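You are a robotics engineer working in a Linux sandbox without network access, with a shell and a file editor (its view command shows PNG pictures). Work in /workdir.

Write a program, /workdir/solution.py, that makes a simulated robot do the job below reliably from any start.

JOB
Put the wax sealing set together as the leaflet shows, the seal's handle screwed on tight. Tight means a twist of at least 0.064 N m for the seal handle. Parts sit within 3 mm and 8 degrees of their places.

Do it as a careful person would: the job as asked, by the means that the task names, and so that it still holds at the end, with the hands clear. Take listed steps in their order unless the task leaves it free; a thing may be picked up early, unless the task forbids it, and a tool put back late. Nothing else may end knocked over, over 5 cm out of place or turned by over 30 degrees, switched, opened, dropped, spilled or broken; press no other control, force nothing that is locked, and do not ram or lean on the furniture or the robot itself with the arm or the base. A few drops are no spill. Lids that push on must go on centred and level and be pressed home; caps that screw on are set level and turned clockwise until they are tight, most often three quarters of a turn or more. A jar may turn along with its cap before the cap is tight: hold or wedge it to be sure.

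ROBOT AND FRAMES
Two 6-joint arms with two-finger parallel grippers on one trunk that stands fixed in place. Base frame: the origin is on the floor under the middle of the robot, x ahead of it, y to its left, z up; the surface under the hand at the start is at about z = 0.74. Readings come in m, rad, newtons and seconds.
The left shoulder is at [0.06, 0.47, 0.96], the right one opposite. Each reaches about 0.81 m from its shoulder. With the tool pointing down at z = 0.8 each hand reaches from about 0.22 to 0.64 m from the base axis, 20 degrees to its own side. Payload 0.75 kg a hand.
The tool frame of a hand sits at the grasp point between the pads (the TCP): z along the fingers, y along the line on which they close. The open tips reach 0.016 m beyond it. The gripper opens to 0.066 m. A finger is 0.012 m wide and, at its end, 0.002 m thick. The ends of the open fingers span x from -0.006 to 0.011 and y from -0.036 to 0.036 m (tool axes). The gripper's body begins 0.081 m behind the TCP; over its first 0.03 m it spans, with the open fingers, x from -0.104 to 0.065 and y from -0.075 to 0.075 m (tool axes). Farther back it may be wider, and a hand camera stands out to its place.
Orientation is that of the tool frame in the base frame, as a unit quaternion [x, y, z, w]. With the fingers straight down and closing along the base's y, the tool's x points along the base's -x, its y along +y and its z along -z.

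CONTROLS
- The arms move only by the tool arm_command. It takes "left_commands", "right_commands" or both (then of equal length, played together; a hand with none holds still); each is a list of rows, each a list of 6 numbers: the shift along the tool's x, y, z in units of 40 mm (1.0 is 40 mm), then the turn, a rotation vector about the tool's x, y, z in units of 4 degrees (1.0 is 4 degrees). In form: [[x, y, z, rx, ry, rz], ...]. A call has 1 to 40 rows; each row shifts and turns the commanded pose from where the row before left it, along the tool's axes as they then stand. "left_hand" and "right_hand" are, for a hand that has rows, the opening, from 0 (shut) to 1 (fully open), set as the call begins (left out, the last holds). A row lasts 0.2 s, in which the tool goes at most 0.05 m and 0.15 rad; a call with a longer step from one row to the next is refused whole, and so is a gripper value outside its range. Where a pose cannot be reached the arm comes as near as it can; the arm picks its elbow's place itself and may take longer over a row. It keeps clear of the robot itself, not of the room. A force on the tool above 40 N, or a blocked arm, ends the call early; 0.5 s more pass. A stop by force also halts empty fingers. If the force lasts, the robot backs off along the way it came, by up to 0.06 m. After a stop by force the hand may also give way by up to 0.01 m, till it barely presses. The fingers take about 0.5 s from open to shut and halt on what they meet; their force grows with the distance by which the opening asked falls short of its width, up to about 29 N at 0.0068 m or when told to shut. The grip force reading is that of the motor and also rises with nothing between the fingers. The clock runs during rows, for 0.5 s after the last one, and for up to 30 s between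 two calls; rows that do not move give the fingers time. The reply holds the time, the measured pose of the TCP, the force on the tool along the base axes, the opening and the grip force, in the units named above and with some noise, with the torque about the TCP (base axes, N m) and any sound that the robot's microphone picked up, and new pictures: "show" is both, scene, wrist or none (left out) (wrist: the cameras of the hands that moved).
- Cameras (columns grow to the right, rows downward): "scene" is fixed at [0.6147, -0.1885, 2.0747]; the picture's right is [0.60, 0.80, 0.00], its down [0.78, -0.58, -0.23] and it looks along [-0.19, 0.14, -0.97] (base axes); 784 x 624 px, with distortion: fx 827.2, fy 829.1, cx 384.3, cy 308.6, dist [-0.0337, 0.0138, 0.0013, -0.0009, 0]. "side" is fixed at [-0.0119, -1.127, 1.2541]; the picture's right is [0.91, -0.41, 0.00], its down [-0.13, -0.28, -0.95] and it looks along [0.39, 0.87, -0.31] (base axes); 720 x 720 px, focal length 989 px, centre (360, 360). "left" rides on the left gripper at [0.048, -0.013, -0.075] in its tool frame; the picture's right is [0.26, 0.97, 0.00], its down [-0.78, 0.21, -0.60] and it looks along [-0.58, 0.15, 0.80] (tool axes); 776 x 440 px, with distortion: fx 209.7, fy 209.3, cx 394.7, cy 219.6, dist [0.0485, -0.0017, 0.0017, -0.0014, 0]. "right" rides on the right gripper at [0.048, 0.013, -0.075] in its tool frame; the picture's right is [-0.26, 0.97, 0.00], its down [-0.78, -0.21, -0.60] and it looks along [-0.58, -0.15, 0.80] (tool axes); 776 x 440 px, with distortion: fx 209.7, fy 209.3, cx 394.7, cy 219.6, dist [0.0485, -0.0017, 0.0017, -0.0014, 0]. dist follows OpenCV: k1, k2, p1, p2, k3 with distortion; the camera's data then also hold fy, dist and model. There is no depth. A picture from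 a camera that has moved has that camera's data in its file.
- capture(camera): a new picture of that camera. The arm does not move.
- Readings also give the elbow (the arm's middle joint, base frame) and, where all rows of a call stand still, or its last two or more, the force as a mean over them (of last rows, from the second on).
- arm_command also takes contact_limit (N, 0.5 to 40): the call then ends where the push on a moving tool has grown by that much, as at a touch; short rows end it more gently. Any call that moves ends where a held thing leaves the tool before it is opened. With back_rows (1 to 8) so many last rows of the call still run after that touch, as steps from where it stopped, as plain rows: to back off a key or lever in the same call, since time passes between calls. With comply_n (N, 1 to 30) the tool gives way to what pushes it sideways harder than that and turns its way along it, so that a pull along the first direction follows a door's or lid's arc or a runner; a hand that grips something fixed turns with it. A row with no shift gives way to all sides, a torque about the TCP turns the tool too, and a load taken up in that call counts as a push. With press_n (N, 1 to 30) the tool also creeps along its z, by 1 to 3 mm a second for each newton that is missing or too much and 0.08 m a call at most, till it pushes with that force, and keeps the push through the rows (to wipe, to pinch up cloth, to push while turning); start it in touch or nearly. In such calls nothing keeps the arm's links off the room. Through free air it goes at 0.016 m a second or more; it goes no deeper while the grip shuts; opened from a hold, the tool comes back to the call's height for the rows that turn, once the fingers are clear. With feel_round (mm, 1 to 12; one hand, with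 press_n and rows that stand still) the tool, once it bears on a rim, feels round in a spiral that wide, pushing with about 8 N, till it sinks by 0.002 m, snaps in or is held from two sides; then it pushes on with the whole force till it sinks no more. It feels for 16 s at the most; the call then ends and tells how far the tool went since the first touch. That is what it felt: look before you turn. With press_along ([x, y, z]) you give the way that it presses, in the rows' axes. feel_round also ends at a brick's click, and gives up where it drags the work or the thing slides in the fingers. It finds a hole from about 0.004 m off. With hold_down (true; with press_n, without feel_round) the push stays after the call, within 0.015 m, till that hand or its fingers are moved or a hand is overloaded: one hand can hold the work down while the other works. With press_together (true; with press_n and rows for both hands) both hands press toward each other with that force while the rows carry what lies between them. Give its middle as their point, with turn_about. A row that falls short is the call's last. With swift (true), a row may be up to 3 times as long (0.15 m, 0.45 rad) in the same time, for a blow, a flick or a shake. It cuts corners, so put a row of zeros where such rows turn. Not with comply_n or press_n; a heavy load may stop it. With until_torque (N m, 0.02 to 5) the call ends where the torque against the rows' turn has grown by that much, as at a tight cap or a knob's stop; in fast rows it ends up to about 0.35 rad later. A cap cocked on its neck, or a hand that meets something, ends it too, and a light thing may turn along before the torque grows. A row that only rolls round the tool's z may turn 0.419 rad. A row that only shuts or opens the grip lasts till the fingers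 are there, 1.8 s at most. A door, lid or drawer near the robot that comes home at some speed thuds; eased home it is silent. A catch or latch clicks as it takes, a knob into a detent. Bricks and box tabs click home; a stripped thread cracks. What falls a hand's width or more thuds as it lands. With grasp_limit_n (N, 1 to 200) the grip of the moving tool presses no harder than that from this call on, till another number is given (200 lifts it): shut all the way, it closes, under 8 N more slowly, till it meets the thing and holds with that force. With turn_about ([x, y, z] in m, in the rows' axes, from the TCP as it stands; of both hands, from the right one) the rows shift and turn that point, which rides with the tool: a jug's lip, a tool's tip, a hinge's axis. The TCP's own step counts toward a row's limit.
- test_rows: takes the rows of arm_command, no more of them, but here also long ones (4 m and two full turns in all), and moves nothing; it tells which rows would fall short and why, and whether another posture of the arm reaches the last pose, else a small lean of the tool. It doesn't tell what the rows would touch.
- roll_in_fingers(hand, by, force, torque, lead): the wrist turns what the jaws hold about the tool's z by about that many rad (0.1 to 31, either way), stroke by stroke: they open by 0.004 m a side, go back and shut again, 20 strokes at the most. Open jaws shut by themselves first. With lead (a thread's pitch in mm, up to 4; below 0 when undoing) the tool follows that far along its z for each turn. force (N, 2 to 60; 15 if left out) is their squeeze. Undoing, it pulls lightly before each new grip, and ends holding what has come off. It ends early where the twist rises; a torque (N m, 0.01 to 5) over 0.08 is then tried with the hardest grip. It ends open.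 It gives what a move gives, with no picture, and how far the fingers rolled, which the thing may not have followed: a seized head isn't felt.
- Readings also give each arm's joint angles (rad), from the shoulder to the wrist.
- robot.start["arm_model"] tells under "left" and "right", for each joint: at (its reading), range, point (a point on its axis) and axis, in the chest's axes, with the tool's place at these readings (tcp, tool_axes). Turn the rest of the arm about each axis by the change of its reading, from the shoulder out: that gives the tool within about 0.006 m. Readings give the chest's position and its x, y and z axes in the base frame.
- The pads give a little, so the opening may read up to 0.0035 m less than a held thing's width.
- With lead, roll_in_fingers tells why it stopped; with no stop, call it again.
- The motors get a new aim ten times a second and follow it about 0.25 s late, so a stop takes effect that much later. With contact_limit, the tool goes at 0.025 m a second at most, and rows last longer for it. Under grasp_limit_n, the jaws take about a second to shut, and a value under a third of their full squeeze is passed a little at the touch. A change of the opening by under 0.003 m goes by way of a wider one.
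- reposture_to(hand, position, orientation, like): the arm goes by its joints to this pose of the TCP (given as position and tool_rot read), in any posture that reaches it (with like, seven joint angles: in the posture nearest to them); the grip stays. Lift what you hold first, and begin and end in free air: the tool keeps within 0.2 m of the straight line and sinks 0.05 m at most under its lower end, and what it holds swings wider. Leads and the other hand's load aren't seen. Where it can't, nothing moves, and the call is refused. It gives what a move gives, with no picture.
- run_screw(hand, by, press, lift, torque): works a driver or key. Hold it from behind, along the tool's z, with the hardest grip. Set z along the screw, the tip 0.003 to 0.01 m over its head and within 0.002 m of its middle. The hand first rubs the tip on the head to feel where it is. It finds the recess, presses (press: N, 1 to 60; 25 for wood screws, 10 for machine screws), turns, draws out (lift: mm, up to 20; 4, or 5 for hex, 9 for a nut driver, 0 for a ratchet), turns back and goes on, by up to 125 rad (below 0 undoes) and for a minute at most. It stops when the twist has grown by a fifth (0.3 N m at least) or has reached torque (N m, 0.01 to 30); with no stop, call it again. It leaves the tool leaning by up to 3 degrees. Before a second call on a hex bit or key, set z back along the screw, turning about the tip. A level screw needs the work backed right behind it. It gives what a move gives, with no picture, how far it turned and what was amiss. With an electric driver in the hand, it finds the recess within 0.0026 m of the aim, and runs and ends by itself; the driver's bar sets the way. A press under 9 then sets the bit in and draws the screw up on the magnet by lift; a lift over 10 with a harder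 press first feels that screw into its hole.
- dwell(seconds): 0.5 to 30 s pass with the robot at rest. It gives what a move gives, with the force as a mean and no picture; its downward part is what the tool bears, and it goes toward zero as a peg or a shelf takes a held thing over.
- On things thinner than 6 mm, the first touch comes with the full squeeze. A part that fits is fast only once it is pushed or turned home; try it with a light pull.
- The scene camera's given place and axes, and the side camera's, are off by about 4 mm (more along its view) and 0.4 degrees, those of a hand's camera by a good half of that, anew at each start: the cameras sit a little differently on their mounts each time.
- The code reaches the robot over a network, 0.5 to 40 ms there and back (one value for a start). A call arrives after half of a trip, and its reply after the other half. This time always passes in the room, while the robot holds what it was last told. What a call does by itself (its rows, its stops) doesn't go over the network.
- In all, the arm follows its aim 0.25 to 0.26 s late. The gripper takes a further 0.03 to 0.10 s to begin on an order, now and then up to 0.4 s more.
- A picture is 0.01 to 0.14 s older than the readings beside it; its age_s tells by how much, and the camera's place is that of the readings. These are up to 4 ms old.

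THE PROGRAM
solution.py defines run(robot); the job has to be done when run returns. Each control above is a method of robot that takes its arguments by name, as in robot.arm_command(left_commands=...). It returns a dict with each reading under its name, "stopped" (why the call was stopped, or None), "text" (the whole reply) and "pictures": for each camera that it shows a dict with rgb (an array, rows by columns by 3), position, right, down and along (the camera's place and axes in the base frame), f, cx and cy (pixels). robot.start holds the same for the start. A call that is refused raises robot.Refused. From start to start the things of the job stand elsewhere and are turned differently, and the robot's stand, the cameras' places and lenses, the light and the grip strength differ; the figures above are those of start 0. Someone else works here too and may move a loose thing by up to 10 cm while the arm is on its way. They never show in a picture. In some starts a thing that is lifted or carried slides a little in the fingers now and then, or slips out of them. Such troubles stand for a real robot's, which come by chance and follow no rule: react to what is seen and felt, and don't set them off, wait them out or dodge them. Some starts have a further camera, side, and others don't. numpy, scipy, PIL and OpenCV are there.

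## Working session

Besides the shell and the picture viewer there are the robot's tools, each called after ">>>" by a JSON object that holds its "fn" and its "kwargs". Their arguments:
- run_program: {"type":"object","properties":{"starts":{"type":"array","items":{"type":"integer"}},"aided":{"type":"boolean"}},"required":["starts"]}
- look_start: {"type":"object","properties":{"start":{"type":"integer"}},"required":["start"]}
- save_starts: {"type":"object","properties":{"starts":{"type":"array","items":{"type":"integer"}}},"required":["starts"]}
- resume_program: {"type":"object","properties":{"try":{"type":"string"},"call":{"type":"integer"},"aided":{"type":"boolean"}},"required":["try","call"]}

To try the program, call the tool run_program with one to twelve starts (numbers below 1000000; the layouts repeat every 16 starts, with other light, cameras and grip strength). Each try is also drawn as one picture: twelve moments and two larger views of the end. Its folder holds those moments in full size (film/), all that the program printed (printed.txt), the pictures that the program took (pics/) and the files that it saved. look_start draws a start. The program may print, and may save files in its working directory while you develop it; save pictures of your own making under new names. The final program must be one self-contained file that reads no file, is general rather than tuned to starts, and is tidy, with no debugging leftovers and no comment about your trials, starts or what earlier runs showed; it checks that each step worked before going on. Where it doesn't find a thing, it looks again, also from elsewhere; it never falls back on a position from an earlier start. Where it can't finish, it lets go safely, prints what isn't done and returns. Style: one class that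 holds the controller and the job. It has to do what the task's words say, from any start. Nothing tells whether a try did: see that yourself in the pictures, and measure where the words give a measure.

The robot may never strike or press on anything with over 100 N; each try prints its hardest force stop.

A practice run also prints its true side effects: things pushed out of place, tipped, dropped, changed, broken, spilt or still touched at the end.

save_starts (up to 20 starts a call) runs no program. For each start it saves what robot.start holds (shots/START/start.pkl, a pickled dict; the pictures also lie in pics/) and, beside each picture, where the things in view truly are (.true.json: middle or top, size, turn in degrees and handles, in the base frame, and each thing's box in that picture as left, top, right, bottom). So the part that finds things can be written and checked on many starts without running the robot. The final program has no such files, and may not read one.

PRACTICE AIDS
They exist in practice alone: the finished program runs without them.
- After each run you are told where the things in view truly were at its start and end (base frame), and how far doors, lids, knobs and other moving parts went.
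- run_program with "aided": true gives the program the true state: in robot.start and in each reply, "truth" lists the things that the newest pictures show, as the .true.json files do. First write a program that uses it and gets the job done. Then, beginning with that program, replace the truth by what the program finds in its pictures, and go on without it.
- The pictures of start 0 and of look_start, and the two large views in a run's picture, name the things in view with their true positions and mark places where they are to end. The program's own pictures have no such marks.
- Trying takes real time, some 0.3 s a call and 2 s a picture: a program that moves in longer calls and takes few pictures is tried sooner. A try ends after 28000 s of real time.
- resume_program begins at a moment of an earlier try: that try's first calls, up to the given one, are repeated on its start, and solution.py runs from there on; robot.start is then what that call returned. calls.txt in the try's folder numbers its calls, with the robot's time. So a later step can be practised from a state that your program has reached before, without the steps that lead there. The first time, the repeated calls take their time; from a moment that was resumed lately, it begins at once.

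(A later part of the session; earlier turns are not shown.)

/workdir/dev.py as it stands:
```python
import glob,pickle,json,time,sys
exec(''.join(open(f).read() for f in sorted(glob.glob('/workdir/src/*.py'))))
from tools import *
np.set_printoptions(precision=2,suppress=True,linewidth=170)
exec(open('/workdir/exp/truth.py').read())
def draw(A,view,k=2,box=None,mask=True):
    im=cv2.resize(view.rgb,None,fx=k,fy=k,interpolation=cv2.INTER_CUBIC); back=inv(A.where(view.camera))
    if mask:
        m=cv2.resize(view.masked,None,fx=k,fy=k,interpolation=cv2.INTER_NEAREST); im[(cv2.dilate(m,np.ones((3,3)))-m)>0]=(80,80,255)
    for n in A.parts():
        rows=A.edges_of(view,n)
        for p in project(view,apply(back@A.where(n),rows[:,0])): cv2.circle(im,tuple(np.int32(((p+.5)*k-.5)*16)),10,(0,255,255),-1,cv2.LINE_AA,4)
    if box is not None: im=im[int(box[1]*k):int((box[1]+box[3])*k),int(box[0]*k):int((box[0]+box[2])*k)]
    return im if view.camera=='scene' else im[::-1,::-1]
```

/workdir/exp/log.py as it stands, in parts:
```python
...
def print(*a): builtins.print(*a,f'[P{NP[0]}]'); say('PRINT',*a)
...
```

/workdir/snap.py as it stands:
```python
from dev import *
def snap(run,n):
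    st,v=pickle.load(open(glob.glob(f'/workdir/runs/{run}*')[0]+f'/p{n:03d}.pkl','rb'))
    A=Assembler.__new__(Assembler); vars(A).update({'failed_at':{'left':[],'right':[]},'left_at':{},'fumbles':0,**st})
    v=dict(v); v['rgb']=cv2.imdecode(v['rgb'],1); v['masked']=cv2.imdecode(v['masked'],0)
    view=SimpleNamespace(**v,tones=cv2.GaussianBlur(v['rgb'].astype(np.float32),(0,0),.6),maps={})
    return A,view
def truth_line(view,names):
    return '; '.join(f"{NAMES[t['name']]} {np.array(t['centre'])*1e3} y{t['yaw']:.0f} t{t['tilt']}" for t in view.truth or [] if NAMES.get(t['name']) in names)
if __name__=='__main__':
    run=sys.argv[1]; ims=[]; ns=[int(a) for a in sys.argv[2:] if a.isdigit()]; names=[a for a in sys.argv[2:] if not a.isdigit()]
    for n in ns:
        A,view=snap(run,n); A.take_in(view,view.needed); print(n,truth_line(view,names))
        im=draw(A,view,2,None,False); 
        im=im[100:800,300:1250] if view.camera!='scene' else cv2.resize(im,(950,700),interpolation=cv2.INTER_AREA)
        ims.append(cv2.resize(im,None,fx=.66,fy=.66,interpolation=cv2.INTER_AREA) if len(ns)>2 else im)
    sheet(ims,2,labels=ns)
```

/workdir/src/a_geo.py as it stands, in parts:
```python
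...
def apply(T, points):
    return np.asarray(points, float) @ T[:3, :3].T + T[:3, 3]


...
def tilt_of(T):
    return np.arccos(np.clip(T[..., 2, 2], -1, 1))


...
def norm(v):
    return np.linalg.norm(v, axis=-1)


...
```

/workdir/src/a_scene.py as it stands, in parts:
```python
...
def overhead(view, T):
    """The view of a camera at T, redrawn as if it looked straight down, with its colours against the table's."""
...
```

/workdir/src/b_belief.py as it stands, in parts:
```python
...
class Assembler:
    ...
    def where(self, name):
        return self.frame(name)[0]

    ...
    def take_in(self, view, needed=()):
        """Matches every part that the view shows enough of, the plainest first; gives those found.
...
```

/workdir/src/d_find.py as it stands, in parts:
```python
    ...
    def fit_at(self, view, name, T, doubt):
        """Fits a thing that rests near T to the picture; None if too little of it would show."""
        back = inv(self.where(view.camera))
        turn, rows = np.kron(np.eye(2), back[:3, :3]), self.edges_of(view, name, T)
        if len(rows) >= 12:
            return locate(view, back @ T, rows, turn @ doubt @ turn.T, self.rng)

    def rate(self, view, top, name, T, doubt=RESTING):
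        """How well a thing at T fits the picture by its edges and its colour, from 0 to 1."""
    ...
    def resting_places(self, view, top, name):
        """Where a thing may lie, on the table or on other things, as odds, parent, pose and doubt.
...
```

>>> {"fn": "run_program", "kwargs": {"starts": [181,175,173,184,185,186,187,188], "aided": true}}

```text
start 181: the program ran to its end; ended at 862 s after 252 calls; force stops 0; side effects: none; picture: runs/036_start181/film.png
truly, at the start (base frame, m): sealing set board middle [0.491, -0.031, 0.747], turned -86.0 degrees; tealight middle [0.576, 0.254, 0.747], turned -122.0 degrees; stove pillar middle [0.376, 0.181, 0.773], turned -84.0 degrees; stove pillar middle [0.381, 0.135, 0.773], turned -84.0 degrees; stove pillar middle [0.386, 0.089, 0.773], turned -84.0 degrees; stove ring middle [0.462, -0.187, 0.745], turned 84.0 degrees; melting spoon middle [0.373, -0.113, 0.748], turned -84.0 degrees; square seal head middle [0.549, -0.277, 0.75], turned -51.0 degrees; seal handle middle [0.546, 0.112, 0.773], turned -148.0 degrees; pillar rack middle [0.383, 0.112, 0.746], turned -84.0 degrees; letter-m type block middle [0.426, 0.33, 0.752], turned -87.0 degrees; letter-t type block middle [0.411, 0.41, 0.752], turned -85.0 degrees; letter-u type block middle [0.511, 0.335, 0.752], turned -94.0 degrees; sealing set leaflet middle [0.695, -0.025, 0.873], turned -90.0 degrees; maple washi roll middle [0.306, -0.454, 0.755], turned -90.0 degrees; daisy washi roll middle [0.379, -0.454, 0.747], turned -90.0 degrees
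truly, at the end (base frame, m): sealing set board middle [0.491, -0.031, 0.747], turned -86.0 degrees; tealight middle [0.576, 0.254, 0.747], turned -122.0 degrees; stove pillar middle [0.376, 0.181, 0.773], turned -84.0 degrees; stove pillar middle [0.381, 0.135, 0.773], turned -84.0 degrees; stove pillar middle [0.386, 0.089, 0.773], turned -84.0 degrees; stove ring middle [0.464, -0.187, 0.745], turned 84.0 degrees; melting spoon middle [0.373, -0.113, 0.748], turned -84.0 degrees; square seal head middle [0.402, -0.195, 0.749], turned -58.0 degrees; seal handle middle [0.546, 0.112, 0.773], turned -148.0 degrees; maple washi roll middle [0.306, -0.454, 0.755], turned -90.0 degrees; spotted washi roll middle [0.306, -0.527, 0.747], turned -90.0 degrees; daisy washi roll middle [0.379, -0.454, 0.747], turned -90.0 degrees; letter-w type block middle [0.376, 0.483, 0.752], turned -86.0 degrees; maple washi roll middle [0.379, -0.527, 0.747], turned -90.0 degrees; locking wedge middle [0.361, 0.55, 0.75], turned -10.0 degrees; striped washi roll middle [0.306, -0.6, 0.747], turned -90.0 degrees
Step failed: DROP 70 0.08 [P9]
Step failed: not where it should be: head [P14]
Step failed: not where it should be: head [P18]
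Step failed: cannot find: head [P30]
Step failed: cannot find: head [P40]
Step failed: cannot find: head [P50]
Step failed: cannot find: head [P60]
Not done: head, tightening the handle [P60]

start 175: the program ran to its end; ended at 309 s after 159 calls; force stops 0; side effects: none; picture: runs/036_start175/film.png
truly, at the start (base frame, m): sealing set board middle [0.506, -0.059, 0.747], turned -84.0 degrees; tealight middle [0.505, 0.115, 0.747], turned -136.0 degrees; stove pillar middle [0.367, 0.095, 0.773], turned -78.0 degrees; stove pillar middle [0.376, 0.05, 0.773], turned -78.0 degrees; stove pillar middle [0.386, 0.005, 0.773], turned -78.0 degrees; stove ring middle [0.517, -0.236, 0.745], turned -168.0 degrees; melting spoon middle [0.356, -0.201, 0.748], turned -97.0 degrees; square seal head middle [0.571, 0.228, 0.75], turned -52.0 degrees; seal handle middle [0.418, -0.235, 0.773], turned 20.0 degrees; pillar rack middle [0.381, 0.028, 0.746], turned -78.0 degrees; letter-m type block middle [0.426, 0.33, 0.752], turned -87.0 degrees; maple washi roll middle [0.306, -0.454, 0.755], turned -90.0 degrees; daisy washi roll middle [0.379, -0.454, 0.747], turned -90.0 degrees; starry washi roll middle [0.452, -0.454, 0.747], turned -90.0 degrees; letter-u type block middle [0.511, 0.335, 0.752], turned -94.0 degrees; letter-t type block middle [0.411, 0.41, 0.752], turned -85.0 degrees
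truly, at the end (base frame, m): sealing set board middle [0.505, -0.061, 0.747], turned -82.0 degrees; tealight middle [0.505, 0.115, 0.747], turned -136.0 degrees; stove pillar middle [0.367, 0.095, 0.773], turned -78.0 degrees; stove pillar middle [0.376, 0.05, 0.773], turned -78.0 degrees; stove pillar middle [0.386, 0.005, 0.773], turned -78.0 degrees; stove ring middle [0.517, -0.236, 0.745], turned -168.0 degrees; melting spoon middle [0.356, -0.201, 0.748], turned -97.0 degrees; square seal head middle [0.513, -0.115, 0.761], turned -171.0 degrees; seal handle middle [0.418, -0.235, 0.773], turned 20.0 degrees; maple washi roll middle [0.306, -0.454, 0.755], turned -90.0 degrees; spotted washi roll middle [0.306, -0.527, 0.747], turned -90.0 degrees; letter-w type block middle [0.376, 0.483, 0.752], turned -86.0 degrees; daisy washi roll middle [0.379, -0.454, 0.747], turned -90.0 degrees; locking wedge middle [0.361, 0.55, 0.75], turned -10.0 degrees; maple washi roll middle [0.379, -0.527, 0.747], turned -90.0 degrees; striped washi roll middle [0.306, -0.6, 0.747], turned -90.0 degrees
Step failed: DROP 120 0.08 [P9]
CAP [P29]

start 173: the program ran to its end; ended at 207 s after 99 calls; force stops 0; side effects: none; picture: runs/036_start173/film.png
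truly, at the start (base frame, m): sealing set board middle [0.583, 0.018, 0.747], turned -90.0 degrees; tealight middle [0.544, 0.156, 0.747], turned -156.0 degrees; stove pillar middle [0.452, 0.159, 0.773], turned -106.0 degrees; stove pillar middle [0.44, 0.115, 0.773], turned -106.0 degrees; stove pillar middle [0.427, 0.071, 0.773], turned -106.0 degrees; stove ring middle [0.551, -0.151, 0.745], turned -92.0 degrees; melting spoon middle [0.46, -0.162, 0.748], turned -85.0 degrees; square seal head middle [0.49, -0.054, 0.75], turned -76.0 degrees; seal handle middle [0.493, 0.268, 0.773], turned -172.0 degrees; pillar rack middle [0.433, 0.093, 0.746], turned -106.0 degrees; letter-m type block middle [0.476, 0.38, 0.752], turned -87.0 degrees; maple washi roll middle [0.356, -0.404, 0.755], turned -90.0 degrees; daisy washi roll middle [0.429, -0.404, 0.747], turned -90.0 degrees; starry washi roll middle [0.502, -0.404, 0.747], turned -90.0 degrees; letter-u type block middle [0.561, 0.385, 0.752], turned -94.0 degrees; letter-t type block middle [0.461, 0.46, 0.752], turned -85.0 degrees
truly, at the end (base frame, m): sealing set board middle [0.582, 0.018, 0.747], turned -90.0 degrees; tealight middle [0.544, 0.156, 0.747], turned -156.0 degrees; stove pillar middle [0.452, 0.159, 0.773], turned -106.0 degrees; stove pillar middle [0.44, 0.115, 0.773], turned -106.0 degrees; stove pillar middle [0.427, 0.071, 0.773], turned -106.0 degrees; stove ring middle [0.551, -0.151, 0.745], turned -92.0 degrees; melting spoon middle [0.46, -0.162, 0.748], turned -85.0 degrees; square seal head middle [0.582, -0.036, 0.761], turned -90.0 degrees; seal handle middle [0.493, 0.268, 0.773], turned -172.0 degrees; maple washi roll middle [0.356, -0.404, 0.755], turned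 -90.0 degrees; spotted washi roll middle [0.356, -0.477, 0.747], turned -90.0 degrees; striped washi roll middle [0.356, -0.55, 0.747], turned -90.0 degrees; maple washi roll middle [0.429, -0.477, 0.747], turned -90.0 degrees; daisy washi roll middle [0.429, -0.404, 0.747], turned -90.0 degrees; letter-w type block middle [0.426, 0.533, 0.752], turned -86.0 degrees; fern washi roll middle [0.429, -0.55, 0.747], turned -90.0 degrees
Step failed: DROP 90 0.08 [P9]
CAP [P20]

start 184: the program ran to its end; ended at 638 s after 246 calls; force stops 1, the hardest at 49 N; side effects: none; picture: runs/036_start184/film.png
truly, at the start (base frame, m): sealing set board middle [0.49, -0.105, 0.747], turned -106.0 degrees; tealight middle [0.484, 0.145, 0.747], turned 52.0 degrees; stove pillar middle [0.347, 0.055, 0.773], turned -83.0 degrees; stove pillar middle [0.352, 0.01, 0.773], turned -83.0 degrees; stove pillar middle [0.358, -0.036, 0.773], turned -83.0 degrees; stove ring middle [0.481, -0.27, 0.745], turned 0.0 degrees; melting spoon middle [0.377, -0.218, 0.748], turned -98.0 degrees; square seal head middle [0.4, 0.122, 0.75], turned -52.0 degrees; seal handle middle [0.546, 0.116, 0.773], turned 60.0 degrees; pillar rack middle [0.355, -0.013, 0.746], turned -83.0 degrees; letter-m type block middle [0.426, 0.28, 0.752], turned -87.0 degrees; sealing set leaflet middle [0.69, -0.091, 0.873], turned -93.0 degrees; maple washi roll middle [0.306, -0.504, 0.755], turned -90.0 degrees; letter-t type block middle [0.411, 0.36, 0.752], turned -85.0 degrees; letter-u type block middle [0.511, 0.285, 0.752], turned -94.0 degrees
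truly, at the end (base frame, m): sealing set board middle [0.49, -0.105, 0.747], turned -106.0 degrees; tealight middle [0.484, 0.145, 0.747], turned 52.0 degrees; stove pillar middle [0.347, 0.055, 0.773], turned -83.0 degrees; stove pillar middle [0.352, 0.01, 0.773], turned -83.0 degrees; stove pillar middle [0.358, -0.036, 0.773], turned -83.0 degrees; stove ring middle [0.481, -0.27, 0.745], turned 0.0 degrees; melting spoon middle [0.377, -0.218, 0.748], turned -98.0 degrees; square seal head middle [0.429, 0.002, 0.749], turned -168.0 degrees; seal handle middle [0.546, 0.116, 0.773], turned 60.0 degrees; maple washi roll middle [0.306, -0.504, 0.755], turned -90.0 degrees; letter-w type block middle [0.376, 0.433, 0.752], turned -86.0 degrees; daisy washi roll middle [0.379, -0.504, 0.747], turned -90.0 degrees; spotted washi roll middle [0.306, -0.577, 0.747], turned -90.0 degrees; maple washi roll middle [0.379, -0.577, 0.747], turned -90.0 degrees; letter-t type block middle [0.411, 0.36, 0.752], turned -85.0 degrees; starry washi roll middle [0.452, -0.504, 0.747], turned -90.0 degrees
Step failed: DROP 70 0.08 [P9]
Step failed: the head does not reach its place as it is held [P16]
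Step failed: stopped in row 1 (left hand): the force on the tool passed its limit at 49 N (the readings are from after the stop); the commanded pose is now the measured one [P32]
Step failed: not where it should be: head [P35]
Step failed: not where it should be: head [P39]
Step failed: not where it should be: head [P43]
Step failed: not where it should be: head [P47]
Not done: head, tightening the handle [P47]

start 185: the program ran to its end; ended at 269 s after 147 calls; force stops 0; side effects: none; picture: runs/036_start185/film.png
truly, at the start (base frame, m): sealing set board middle [0.542, 0.114, 0.747], turned 96.0 degrees; tealight middle [0.557, 0.313, 0.747], turned -15.0 degrees; stove pillar middle [0.431, 0.219, 0.773], turned -94.0 degrees; stove pillar middle [0.428, 0.173, 0.773], turned -94.0 degrees; stove pillar middle [0.425, 0.127, 0.773], turned -94.0 degrees; stove ring middle [0.579, -0.068, 0.745], turned -12.0 degrees; melting spoon middle [0.398, -0.093, 0.748], turned -94.0 degrees; square seal head middle [0.496, -0.085, 0.75], turned 76.0 degrees; seal handle middle [0.46, -0.017, 0.773], turned 81.0 degrees; pillar rack middle [0.426, 0.15, 0.746], turned -94.0 degrees; letter-m type block middle [0.476, 0.38, 0.752], turned -87.0 degrees; letter-t type block middle [0.461, 0.46, 0.752], turned -85.0 degrees; letter-u type block middle [0.561, 0.385, 0.752], turned -94.0 degrees; letter-w type block middle [0.426, 0.533, 0.752], turned -86.0 degrees; maple washi roll middle [0.356, -0.404, 0.755], turned -90.0 degrees; daisy washi roll middle [0.429, -0.404, 0.747], turned -90.0 degrees
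truly, at the end (base frame, m): sealing set board middle [0.542, 0.114, 0.747], turned 96.0 degrees; tealight middle [0.557, 0.313, 0.747], turned -15.0 degrees; stove pillar middle [0.431, 0.219, 0.773], turned -94.0 degrees; stove pillar middle [0.428, 0.173, 0.773], turned -94.0 degrees; stove pillar middle [0.425, 0.127, 0.773], turned -94.0 degrees; stove ring middle [0.579, -0.068, 0.745], turned -12.0 degrees; melting spoon middle [0.398, -0.093, 0.748], turned -94.0 degrees; square seal head middle [0.536, 0.167, 0.761], turned -174.0 degrees; seal handle middle [0.46, -0.017, 0.773], turned 81.0 degrees; maple washi roll middle [0.356, -0.404, 0.755], turned -90.0 degrees; spotted washi roll middle [0.356, -0.477, 0.747], turned -90.0 degrees; striped washi roll middle [0.356, -0.55, 0.747], turned -90.0 degrees; letter-w type block middle [0.426, 0.533, 0.752], turned -86.0 degrees; maple washi roll middle [0.429, -0.477, 0.747], turned -90.0 degrees; daisy washi roll middle [0.429, -0.404, 0.747], turned -90.0 degrees; letter-t type block middle [0.461, 0.46, 0.752], turned -85.0 degrees
Step failed: DROP 90 0.08 [P9]
CAP [P29]

start 186: the program ran to its end; ended at 237 s after 99 calls; force stops 0; side effects: none; picture: runs/036_start186/film.png
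truly, at the start (base frame, m): sealing set board middle [0.501, 0.007, 0.747], turned 98.0 degrees; tealight middle [0.537, 0.204, 0.747], turned 133.0 degrees; stove pillar middle [0.394, 0.152, 0.773], turned -90.0 degrees; stove pillar middle [0.393, 0.106, 0.773], turned -90.0 degrees; stove pillar middle [0.393, 0.06, 0.773], turned -90.0 degrees; stove ring middle [0.49, -0.186, 0.745], turned -171.0 degrees; melting spoon middle [0.383, -0.164, 0.748], turned -103.0 degrees; square seal head middle [0.375, 0.282, 0.75], turned -27.0 degrees; seal handle middle [0.382, -0.055, 0.773], turned 41.0 degrees; pillar rack middle [0.393, 0.083, 0.746], turned -90.0 degrees; letter-m type block middle [0.426, 0.33, 0.752], turned -87.0 degrees; letter-u type block middle [0.511, 0.335, 0.752], turned -94.0 degrees; daisy washi roll middle [0.379, -0.454, 0.747], turned -90.0 degrees; maple washi roll middle [0.306, -0.454, 0.755], turned -90.0 degrees; letter-t type block middle [0.411, 0.41, 0.752], turned -85.0 degrees; starry washi roll middle [0.452, -0.454, 0.747], turned -90.0 degrees
truly, at the end (base frame, m): sealing set board middle [0.501, 0.007, 0.747], turned 98.0 degrees; tealight middle [0.537, 0.204, 0.747], turned 133.0 degrees; stove pillar middle [0.394, 0.152, 0.773], turned -90.0 degrees; stove pillar middle [0.393, 0.106, 0.773], turned -90.0 degrees; stove pillar middle [0.393, 0.06, 0.773], turned -90.0 degrees; stove ring middle [0.49, -0.186, 0.745], turned -171.0 degrees; melting spoon middle [0.383, -0.164, 0.748], turned -103.0 degrees; square seal head middle [0.493, 0.06, 0.761], turned -172.0 degrees; seal handle middle [0.382, -0.055, 0.773], turned 41.0 degrees; maple washi roll middle [0.306, -0.454, 0.755], turned -90.0 degrees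; spotted washi roll middle [0.306, -0.527, 0.747], turned -90.0 degrees; letter-w type block middle [0.376, 0.483, 0.752], turned -86.0 degrees; daisy washi roll middle [0.379, -0.454, 0.747], turned -90.0 degrees; locking wedge middle [0.361, 0.55, 0.75], turned -10.0 degrees; maple washi roll middle [0.379, -0.527, 0.747], turned -90.0 degrees; letter-t type block middle [0.411, 0.41, 0.752], turned -85.0 degrees
Step failed: DROP 90 0.03 [P9]
CAP [P20]

start 187: the program ran to its end; ended at 379 s after 174 calls; force stops 0; side effects: none; picture: runs/036_start187/film.png
truly, at the start (base frame, m): sealing set board middle [0.513, -0.009, 0.747], turned 93.0 degrees; tealight middle [0.559, 0.192, 0.747], turned -72.0 degrees; stove pillar middle [0.408, 0.151, 0.773], turned -92.0 degrees; stove pillar middle [0.406, 0.105, 0.773], turned -92.0 degrees; stove pillar middle [0.404, 0.059, 0.773], turned -92.0 degrees; stove ring middle [0.527, -0.19, 0.745], turned 112.0 degrees; melting spoon middle [0.377, -0.16, 0.748], turned -115.0 degrees; square seal head middle [0.409, -0.257, 0.75], turned 169.0 degrees; seal handle middle [0.34, 0.039, 0.773], turned -110.0 degrees; pillar rack middle [0.405, 0.082, 0.746], turned -92.0 degrees; letter-m type block middle [0.426, 0.33, 0.752], turned -87.0 degrees; letter-u type block middle [0.511, 0.335, 0.752], turned -94.0 degrees; letter-t type block middle [0.411, 0.41, 0.752], turned -85.0 degrees; sealing set leaflet middle [0.697, -0.043, 0.873], turned -90.0 degrees; maple washi roll middle [0.306, -0.454, 0.755], turned -90.0 degrees; daisy washi roll middle [0.379, -0.454, 0.747], turned -90.0 degrees
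truly, at the end (base frame, m): sealing set board middle [0.513, -0.009, 0.747], turned 93.0 degrees; tealight middle [0.559, 0.192, 0.747], turned -72.0 degrees; stove pillar middle [0.408, 0.151, 0.773], turned -92.0 degrees; stove pillar middle [0.406, 0.105, 0.773], turned -92.0 degrees; stove pillar middle [0.404, 0.059, 0.773], turned -92.0 degrees; stove ring middle [0.527, -0.19, 0.745], turned 112.0 degrees; melting spoon middle [0.377, -0.16, 0.748], turned -115.0 degrees; square seal head middle [0.511, 0.045, 0.761], turned -87.0 degrees; seal handle middle [0.34, 0.039, 0.773], turned -110.0 degrees; maple washi roll middle [0.306, -0.454, 0.755], turned -90.0 degrees; spotted washi roll middle [0.306, -0.527, 0.747], turned -90.0 degrees; letter-w type block middle [0.376, 0.483, 0.752], turned -86.0 degrees; daisy washi roll middle [0.379, -0.454, 0.747], turned -90.0 degrees; maple washi roll middle [0.379, -0.527, 0.747], turned -90.0 degrees; letter-t type block middle [0.411, 0.41, 0.752], turned -85.0 degrees; striped washi roll middle [0.306, -0.6, 0.747], turned -90.0 degrees
Step failed: not where it should be: head [P6]
Step failed: missed by the fingers: head [P10]
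Step failed: DROP 90 0.05 [P16]
Step failed: stopped in row 21 (right hand): the held thing left the tool; the commanded pose is now the measured one [P22]
CAP [P33]

start 188: the program ran to its end; ended at 872 s after 243 calls; force stops 0; side effects: wax seal on the floor; picture: runs/036_start188/film.png
truly, at the start (base frame, m): sealing set board middle [0.551, 0.059, 0.747], turned -107.0 degrees; tealight middle [0.527, 0.223, 0.747], turned -20.0 degrees; stove pillar middle [0.418, 0.155, 0.773], turned -90.0 degrees; stove pillar middle [0.418, 0.109, 0.773], turned -90.0 degrees; stove pillar middle [0.418, 0.063, 0.773], turned -90.0 degrees; stove ring middle [0.558, -0.23, 0.745], turned 9.0 degrees; melting spoon middle [0.436, -0.14, 0.748], turned -71.0 degrees; square seal head middle [0.419, 0.23, 0.75], turned -89.0 degrees; seal handle middle [0.461, 0.234, 0.773], turned -4.0 degrees; pillar rack middle [0.418, 0.086, 0.746], turned -90.0 degrees; letter-m type block middle [0.476, 0.33, 0.752], turned -87.0 degrees; letter-t type block middle [0.461, 0.41, 0.752], turned -85.0 degrees; maple washi roll middle [0.356, -0.454, 0.755], turned -90.0 degrees
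truly, at the end (base frame, m): sealing set board middle [0.551, 0.059, 0.747], turned -107.0 degrees; tealight middle [0.527, 0.223, 0.747], turned -20.0 degrees; stove pillar middle [0.418, 0.155, 0.773], turned -90.0 degrees; stove pillar middle [0.418, 0.109, 0.773], turned -90.0 degrees; stove pillar middle [0.418, 0.063, 0.773], turned -90.0 degrees; stove ring middle [0.558, -0.23, 0.745], turned 9.0 degrees; melting spoon middle [0.436, -0.14, 0.748], turned -71.0 degrees; square seal head middle [0.826, 0.389, 0.009], turned 89.0 degrees; seal handle middle [0.461, 0.234, 0.773], turned -4.0 degrees; maple washi roll middle [0.356, -0.454, 0.755], turned -90.0 degrees; spotted washi roll middle [0.356, -0.527, 0.747], turned -90.0 degrees; daisy washi roll middle [0.429, -0.454, 0.747], turned -90.0 degrees; striped washi roll middle [0.356, -0.6, 0.747], turned -90.0 degrees; maple washi roll middle [0.429, -0.527, 0.747], turned -90.0 degrees; letter-t type block middle [0.461, 0.41, 0.752], turned -85.0 degrees; fern washi roll middle [0.429, -0.6, 0.747], turned -90.0 degrees
Step failed: not where it should be: head [P6]
Step failed: DROP 120 0.08 [P11]
Step failed: cannot find: head [P23]
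Step failed: cannot find: head [P33]
Step failed: cannot find: head [P43]
Step failed: cannot find: head [P53]
Not done: head, tightening the handle [P53]
```

```bash
cd /workdir; python brief.py 036; f() { sed -E 's/ (boa|rac|rin|pil[123]|spo|han|tea)\/[0-9]+:[0-9+]+(\([0-9]+mmW?\))?//g' | cut -c1-175; }; for s in 181 184; do echo == $s; awk '/DROP/{p=1} p' runs/036_start$s/log.txt | grep -E "spot head \(|^ *P[0-9]+ .*hea/|PRINT|>take|>put|held" | head -48 | f; done; echo == 187; grep -E "spot head \(|^ *P[0-9]+ .*hea/|PRINT|>take|>put|held" runs/036_start187/log.txt | head -16 | f
```

```text
036_173  Sr40 !DROP 90 0.08! S hea@142r30. END 194
036_175  Sl60 !DROP 120 0.08! S hea@166l85_T. hea@213r55. END 296
036_181  Sr20 !DROP 70 0.08! S hea@165r5 !where it should be: head! S hea@221r5 !where it should be: head! S !cannot find: head! S !cannot find: head! S !cannot find: head! S !cannot find: head! END 862
036_184  Sl35 !DROP 70 0.08! S hea@173l10_T ! its place as it is held! S hea@227_T. hea@252r0* hea@279l30_T. ! is now the measured one! S hea@375r10 !where it should be: head! S hea@457r15 !where it should be: head! S hea@535r10 !where it should be: head! S hea@613r15 !where it should be: head! END 638
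036_185  Sr35 !DROP 90 0.08! S hea@142r5_T. hea@193l0. END 257
036_186  Sl45 !DROP 90 0.03! S hea@161l35. END 226
036_187  Sr45 !where it should be: head! Sr60 !sed by the fingers: head! Sr35 !DROP 90 0.05! S hea@234r30 ! is now the measured one! S hea@311l20. END 365
036_188  Sl45 !where it should be: head! Sl55 !DROP 120 0.08! S !cannot find: head! S !cannot find: head! S !cannot find: head! S !cannot find: head! END 871
== 181
PRINT Step failed: DROP 70 0.08
  P10 #45 hea/80:32
  P11 #50 hea/91:45
  P12 #54 hea/69:0
  spot head (None, '[ 402.2 -200.1  740. ] ax[-5.  -2.4] yaw32.9')
 >take head cost=0.148 hand=right grasp=[ 1.4  0.  24.5]/180/175 width=0.024 end=1 turn=[0. 0. 0.]/0/0  #54 t165/233
  P13 #57 hea/88:59 hea/88:58+55+56+34(3mm)
  P14 #60 hea/176:55 hea/176:55+55+55+54
PRINT Step failed: not where it should be: head
  P15 #65 hea/57:67
  P16 #70 hea/58:64
  P17 #74 hea/57:68
  spot head (None, '[ 402.1 -200.6  739.8] ax[-1.  -5.8] yaw33.7')
 >take head cost=0.8932 hand=right grasp=[ 1.  -1.  31.5]/135/175 width=0.004 end=2 turn=[0. 0. 0.]/0/0  #74 t221/290
  P18 #77 hea/91:55 hea/91:55+53+62+58
PRINT Step failed: not where it should be: head
  P19 #81 hea/59:56
  P20 #86 hea/58:67
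  P21 #90 hea/59:71
  P22 #96 hea/59:71
  P26 #114 hea/49:61
  P29 #125 hea/62:63
  P30 #128 hea/58:55
PRINT Step failed: cannot find: head
  P31 #131 hea/59:75
  P32 #137 hea/59:73
  P36 #155 hea/49:65
  P39 #166 hea/62:60
  P40 #169 hea/58:59
PRINT Step failed: cannot find: head
  P41 #172 hea/59:71
  P42 #178 hea/59:73
  P46 #196 hea/49:65
  P49 #207 hea/62:56
  P50 #210 hea/58:66
PRINT Step failed: cannot find: head
  P51 #213 hea/59:73
  P52 #219 hea/59:73
  P56 #237 hea/49:65
  P59 #248 hea/62:56
  P60 #251 hea/58:64
PRINT Step failed: cannot find: head
PRINT Not done: head, tightening the handle
== 184
PRINT Step failed: DROP 70 0.08
  P10 #47 hea/80:39
  spot head (None, '[406.6 196.7 740. ] ax[-0.  0.] yaw56.3')
  P11 #50 hea/47:74
 >take head cost=0.2509 hand=left grasp=[ 0.   0.1 24.9]/90/170 width=0.024 end=0 turn=[0. 0. 0.]/0/0 place=[420.   0. 740.]/64/0  #50 t173/265
  P12 #53 hea/91:58 hea/91:59+59+54+60(3mm)
  P13 #56 hea/176:61 hea/176:61+61+62+62
  P14 #59 hea/177:60
  P15 #65 hea/127:57 hea/127:57+54+55+86(8mmW)
    held head [ 4.7 -0.2 16.3] ax[19.  -6.9] yaw87.3 on board [-267.7 -165.3   21. ] ax[ -1.9 -27.8] yaw165.3 w 0.0232
 >put head None [420.   0. 740.]/64/0  #65 t204/296
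  P16 #70 hea/100:74 hea/100:71+73
    held head [ 4.4  0.6 17.4] ax[18.5 -7.5] yaw87.4 on board [-110.5 -146.    16.7] ax[0.6 0.5] yaw170.3 w 0.0232
PRINT Step failed: the head does not reach its place as it is held
  >put head None [418.5  59.1 749.2]/145/20  #74 t227/328
   P18 #78 hea/100:82+85
     held head [ 3.3  1.2 17.8] ax[20.1 -9.6] yaw87.3 on board [-139.3 -117.2   29.3] ax[22.5  1.1] yaw-108.9 w 0.0232
   P19 #81 hea/100:84+82
     held head [ 3.2  1.3 18. ] ax[20.1 -9.8] yaw87.1 on board [-139.4 -119.    12.4] ax[20.3  0.8] yaw-109.1 w 0.0232
   P20 #83 hea/99:86+83
     held head [ 3.1  1.4 18.2] ax[20.  -9.9] yaw87.0 on board [-139.4 -118.8   12.7] ax[20.3  0.9] yaw-109.0 w 0.0232
   P21 #89 hea/100:84+85
     held head [ 3.   1.4 18.4] ax[ 20.2 -10. ] yaw86.9 on board [-138.8 -117.2    8.7] ax[20.1 -0.2] yaw-109.2 w 0.0232
   P22 #94 hea/113:73 hea/113:73+77(4mm)
 >take head cost=0.731 hand=right grasp=[-0.  -2.8 24. ]/90/180 width=0.024 end=3 turn=[0. 0. 0.]/0/0  #94 t252/360
  P23 #101 hea/73:73 hea/73:71+67
  P24 #104 hea/167:62 hea/167:60+60+80(1mmW)
 >take head cost=1.313 hand=left grasp=[-0.  -5.8 24.9]/-90/150 width=0.024 end=0 turn=[0. 0. 0.]/0/0 place=[435.   0. 740.]/-169/0  #104 t279/387
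  P25 #111 hea/89:67 hea/89:66+70+82(1mmW)
  P26 #114 hea/170:83+83
  P27 #117 hea/171:78
  P28 #122 hea/117:72 hea/117:72+72
    held head [ 7.7  0.1 24.9] ax[-28.8  -1.9] yaw-88.8 on board [-138.3 -122.9   16.1] ax[ 33.7 -12.5] yaw-115.5 w 0.0233
 >put head None [435.   0. 740.]/-169/0  #122 t318/425
  P29 #127 hea/114:74 hea/114:74+75
    held head [ 7.7  0.2 24.4] ax[-28.9  -1.9] yaw-89.0 on board [-85.9 -85.8  19.2] ax[ 0.2 -0.2] yaw-63.3 w 0.0233
  P30 #130 hea/113:69 hea/113:69+69+70+68
    held head [ 7.7 -0.  24.4] ax[-28.9  -1.3] yaw-89.0 on board [-85.6 -87.1   7.8] ax[-0.2  1. ] yaw-64.0 w 0.0233
  P31 #140 hea/110:68 hea/110:68+74+73+74
    held head [ 7.4  0.  24.7] ax[-28.8  -1.2] yaw-89.3 on board [-84.9 -82.    6.6] ax[-0.6 -0.4] yaw-62.9 w 0.023
  P32 #162 hea/111:53 hea/111:55+56+59+55
    held head [ 7.4  0.  24.7] ax[-28.8  -1.2] yaw-89.3 on board [-87.4 -87.1  -5.4] ax[0.3 0.4] yaw-63.6 w 0.023
PRINT Step failed: stopped in row 1 (left hand): the force on the tool passed its limit at 49 N (the readings are from after the stop); the commanded pose is now the measured 
  P33 #172 hea/45:91(4mm)
 >take head cost=0.9063 hand=right grasp=[ 0.   0.1 24.9]/90/170 width=0.024 end=3 turn=[0. 0. 0.]/0/0  #172 t375/493
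  P34 #176 hea/90:58 hea/90:60+60+59+58(4mm)
  P35 #179 hea/176:49 hea/176:49+52+56+53
PRINT Step failed: not where it should be: head
== 187
 spot head (None, '[ 404.2 -251.5  740. ] ax[-0. -0.] yaw-4.5')
 P2 #8 lef/80:100(4mm) hea/47:87
>take head cost=2.533 hand=right grasp=[ 9.7 -0.  23.1]/-0/135 width=0.024 end=2 turn=[0. 0. 0.]/0/0 place=[ 420. -210.  790.]/52/90  #19 t89/155
 P6 #24 hea/90:0 hea/90:0+16+19+27
PRINT Step failed: not where it should be: head
  P7 #29 hea/49:0
  spot head (None, '[ 341.9 -240.3  740. ] ax[0. 0.] yaw76.4')
>take head cost=5.988 hand=right grasp=[ -0.  -12.9  26.9]/-90/120 width=0.004 end=3 turn=[0. 0. 0.]/0/0 place=[ 390. -240.  820.]/-132/120  #29 t115/191
 P8 #33 hea/174:97
 P9 #36 hea/167:79+83
 P10 #39 hea/167:75
PRINT Step failed: missed by the fingers: head
  P11 #53 hea/53:58
  spot head (None, '[ 339.4 -240.1  740. ] ax[0. 0.] yaw52.4')
  P12 #56 hea/48:85
>take head cost=3.137 hand=right grasp=[-0.  -7.2 24.5]/-90/145 width=0.024 end=3 turn=[0. 0. 0.]/0/0 place=[ 435. -165.  790.]/-146/90  #56 t170/244
```

```bash
cd /workdir && export OMP_NUM_THREADS=1 OPENBLAS_NUM_THREADS=1; cat > t54.py <<'EOF'
from snap import *
for run,n in [(181,10),(181,11),(181,15),(181,16),(181,19),(181,20),(181,26),(181,29),(184,10),(184,33),(184,36),(184,37),(184,40)]:
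    A,v=snap(f'036_start{run}',n)
    if v.camera=='scene': continue
    A.missed=[]; A.lost.add('head'); A.take_in(v); top=overhead(v,A.where(v.camera))
    t=[t for t in v.truth if 'seal head' in t['name']]
    if not t: print(run,n,'not in view'); continue
    out=[]
    for odds,p,T,d in A.resting_places(v,top,'head'):
        if norm(apply(T,(0,0,.006))[:2]-t[0]['centre'][:2])<.025:
            f=A.fit_at(v,'head',T,d)
            out.append('t%.0f/%.0f o%.1f sh%.2f r%.2f'%(np.degrees(tilt_of(T)),np.degrees(np.arctan2(T[1,2],T[0,2])),odds,f.share if f else -1,A.rate(v,top,'head',T,d)))
    print(run,n,v.camera,truth_line(v,['head']),out)
EOF
python t54.py; grep -h ">take head.*width=0.004" runs/0[23]*/log.txt | sed -E 's/.*grasp=\[[^]]*\]\/-?[0-9]+\/([0-9]+).*/\1/' | sort -n | uniq -c | tr '\n' ';'; python snap.py 036_start181 10 11 13 16 head
```

```text
181 10 right camera head [ 402. -195.  749.] y-58 t141 ['t0/0 o1.6 sh0.65 r0.00', 't90/36 o1.1 sh0.74 r0.00', 't139/29 o1.1 sh0.70 r0.00']
181 11 left camera head [ 402. -195.  749.] y-58 t141 ['t0/0 o1.6 sh0.53 r0.00', 't90/18 o1.1 sh0.45 r0.00', 't90/0 o1.1 sh0.63 r0.00', 't139/43 o1.1 sh0.52 r0.00']
181 15 right camera head [ 402. -195.  749.] y-58 t141 ['t0/0 o1.6 sh0.61 r0.00', 't90/36 o1.1 sh0.66 r0.00', 't139/29 o1.1 sh0.65 r0.00']
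181 16 left camera head [ 402. -195.  749.] y-58 t141 ['t0/-90 o1.0 sh0.65 r0.00', 't0/0 o0.8 sh0.65 r0.00', 't90/18 o1.1 sh0.55 r0.00', 't90/0 o1.1 sh0.59 r0.00', 't139/29 o1.1 sh0.62 r0.00']
181 19 right camera head [ 402. -195.  749.] y-58 t141 ['t0/0 o1.6 sh0.67 r0.00', 't90/36 o1.1 sh0.62 r0.00', 't139/29 o1.1 sh0.70 r0.00']
181 20 left camera head [ 402. -195.  749.] y-58 t141 ['t0/-90 o1.0 sh0.62 r0.00', 't0/0 o0.8 sh0.57 r0.00', 't90/18 o1.1 sh0.54 r0.00', 't90/0 o1.1 sh0.60 r0.00', 't139/29 o1.1 sh0.55 r0.00']
181 26 right camera head [ 402. -195.  749.] y-58 t141 ['t0/0 o1.0 sh0.50 r0.00', 't90/108 o0.7 sh0.48 r0.00', 't139/-144 o0.7 sh0.72 r0.00']
181 29 right camera head [ 402. -195.  749.] y-58 t141 ['t25/-152 o0.6 sh0.68 r0.00', 't0/0 o0.5 sh0.46 r0.00', 't90/36 o0.7 sh0.45 r0.00', 't139/29 o0.7 sh0.55 r0.00']
184 10 left camera head [406. 195. 749.] y55 t141 ['t0/0 o1.6 sh0.79 r0.63', 't90/-36 o1.1 sh0.85 r0.70', 't139/-29 o1.1 sh0.93 r0.77']
184 36 left camera head [429.   2. 749.] y-168 t141 ['t0/0 o1.6 sh0.71 r0.00', 't90/18 o1.1 sh0.60 r0.00', 't139/115 o1.1 sh0.75 r0.50']
184 37 right camera head [429.   2. 749.] y-168 t141 ['t0/0 o1.6 sh0.58 r0.00', 't90/18 o1.1 sh0.52 r0.00', 't139/14 o1.1 sh0.56 r0.00']
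184 40 left camera head [429.   2. 749.] y-168 t141 ['t0/0 o1.6 sh0.70 r0.00', 't90/18 o1.1 sh0.64 r0.00', 't139/101 o1.1 sh0.61 r0.00']
      2 120;      4 125;      1 135;     15 150;      5 155;     12 160;      9 165;      3 170;      1 175;10 head [ 402. -195.  749.] y-58 t141
11 head [ 402. -195.  749.] y-58 t141
13 head [ 402. -195.  749.] y-58 t141
16 head [ 402. -195.  749.] y-58 t141
```

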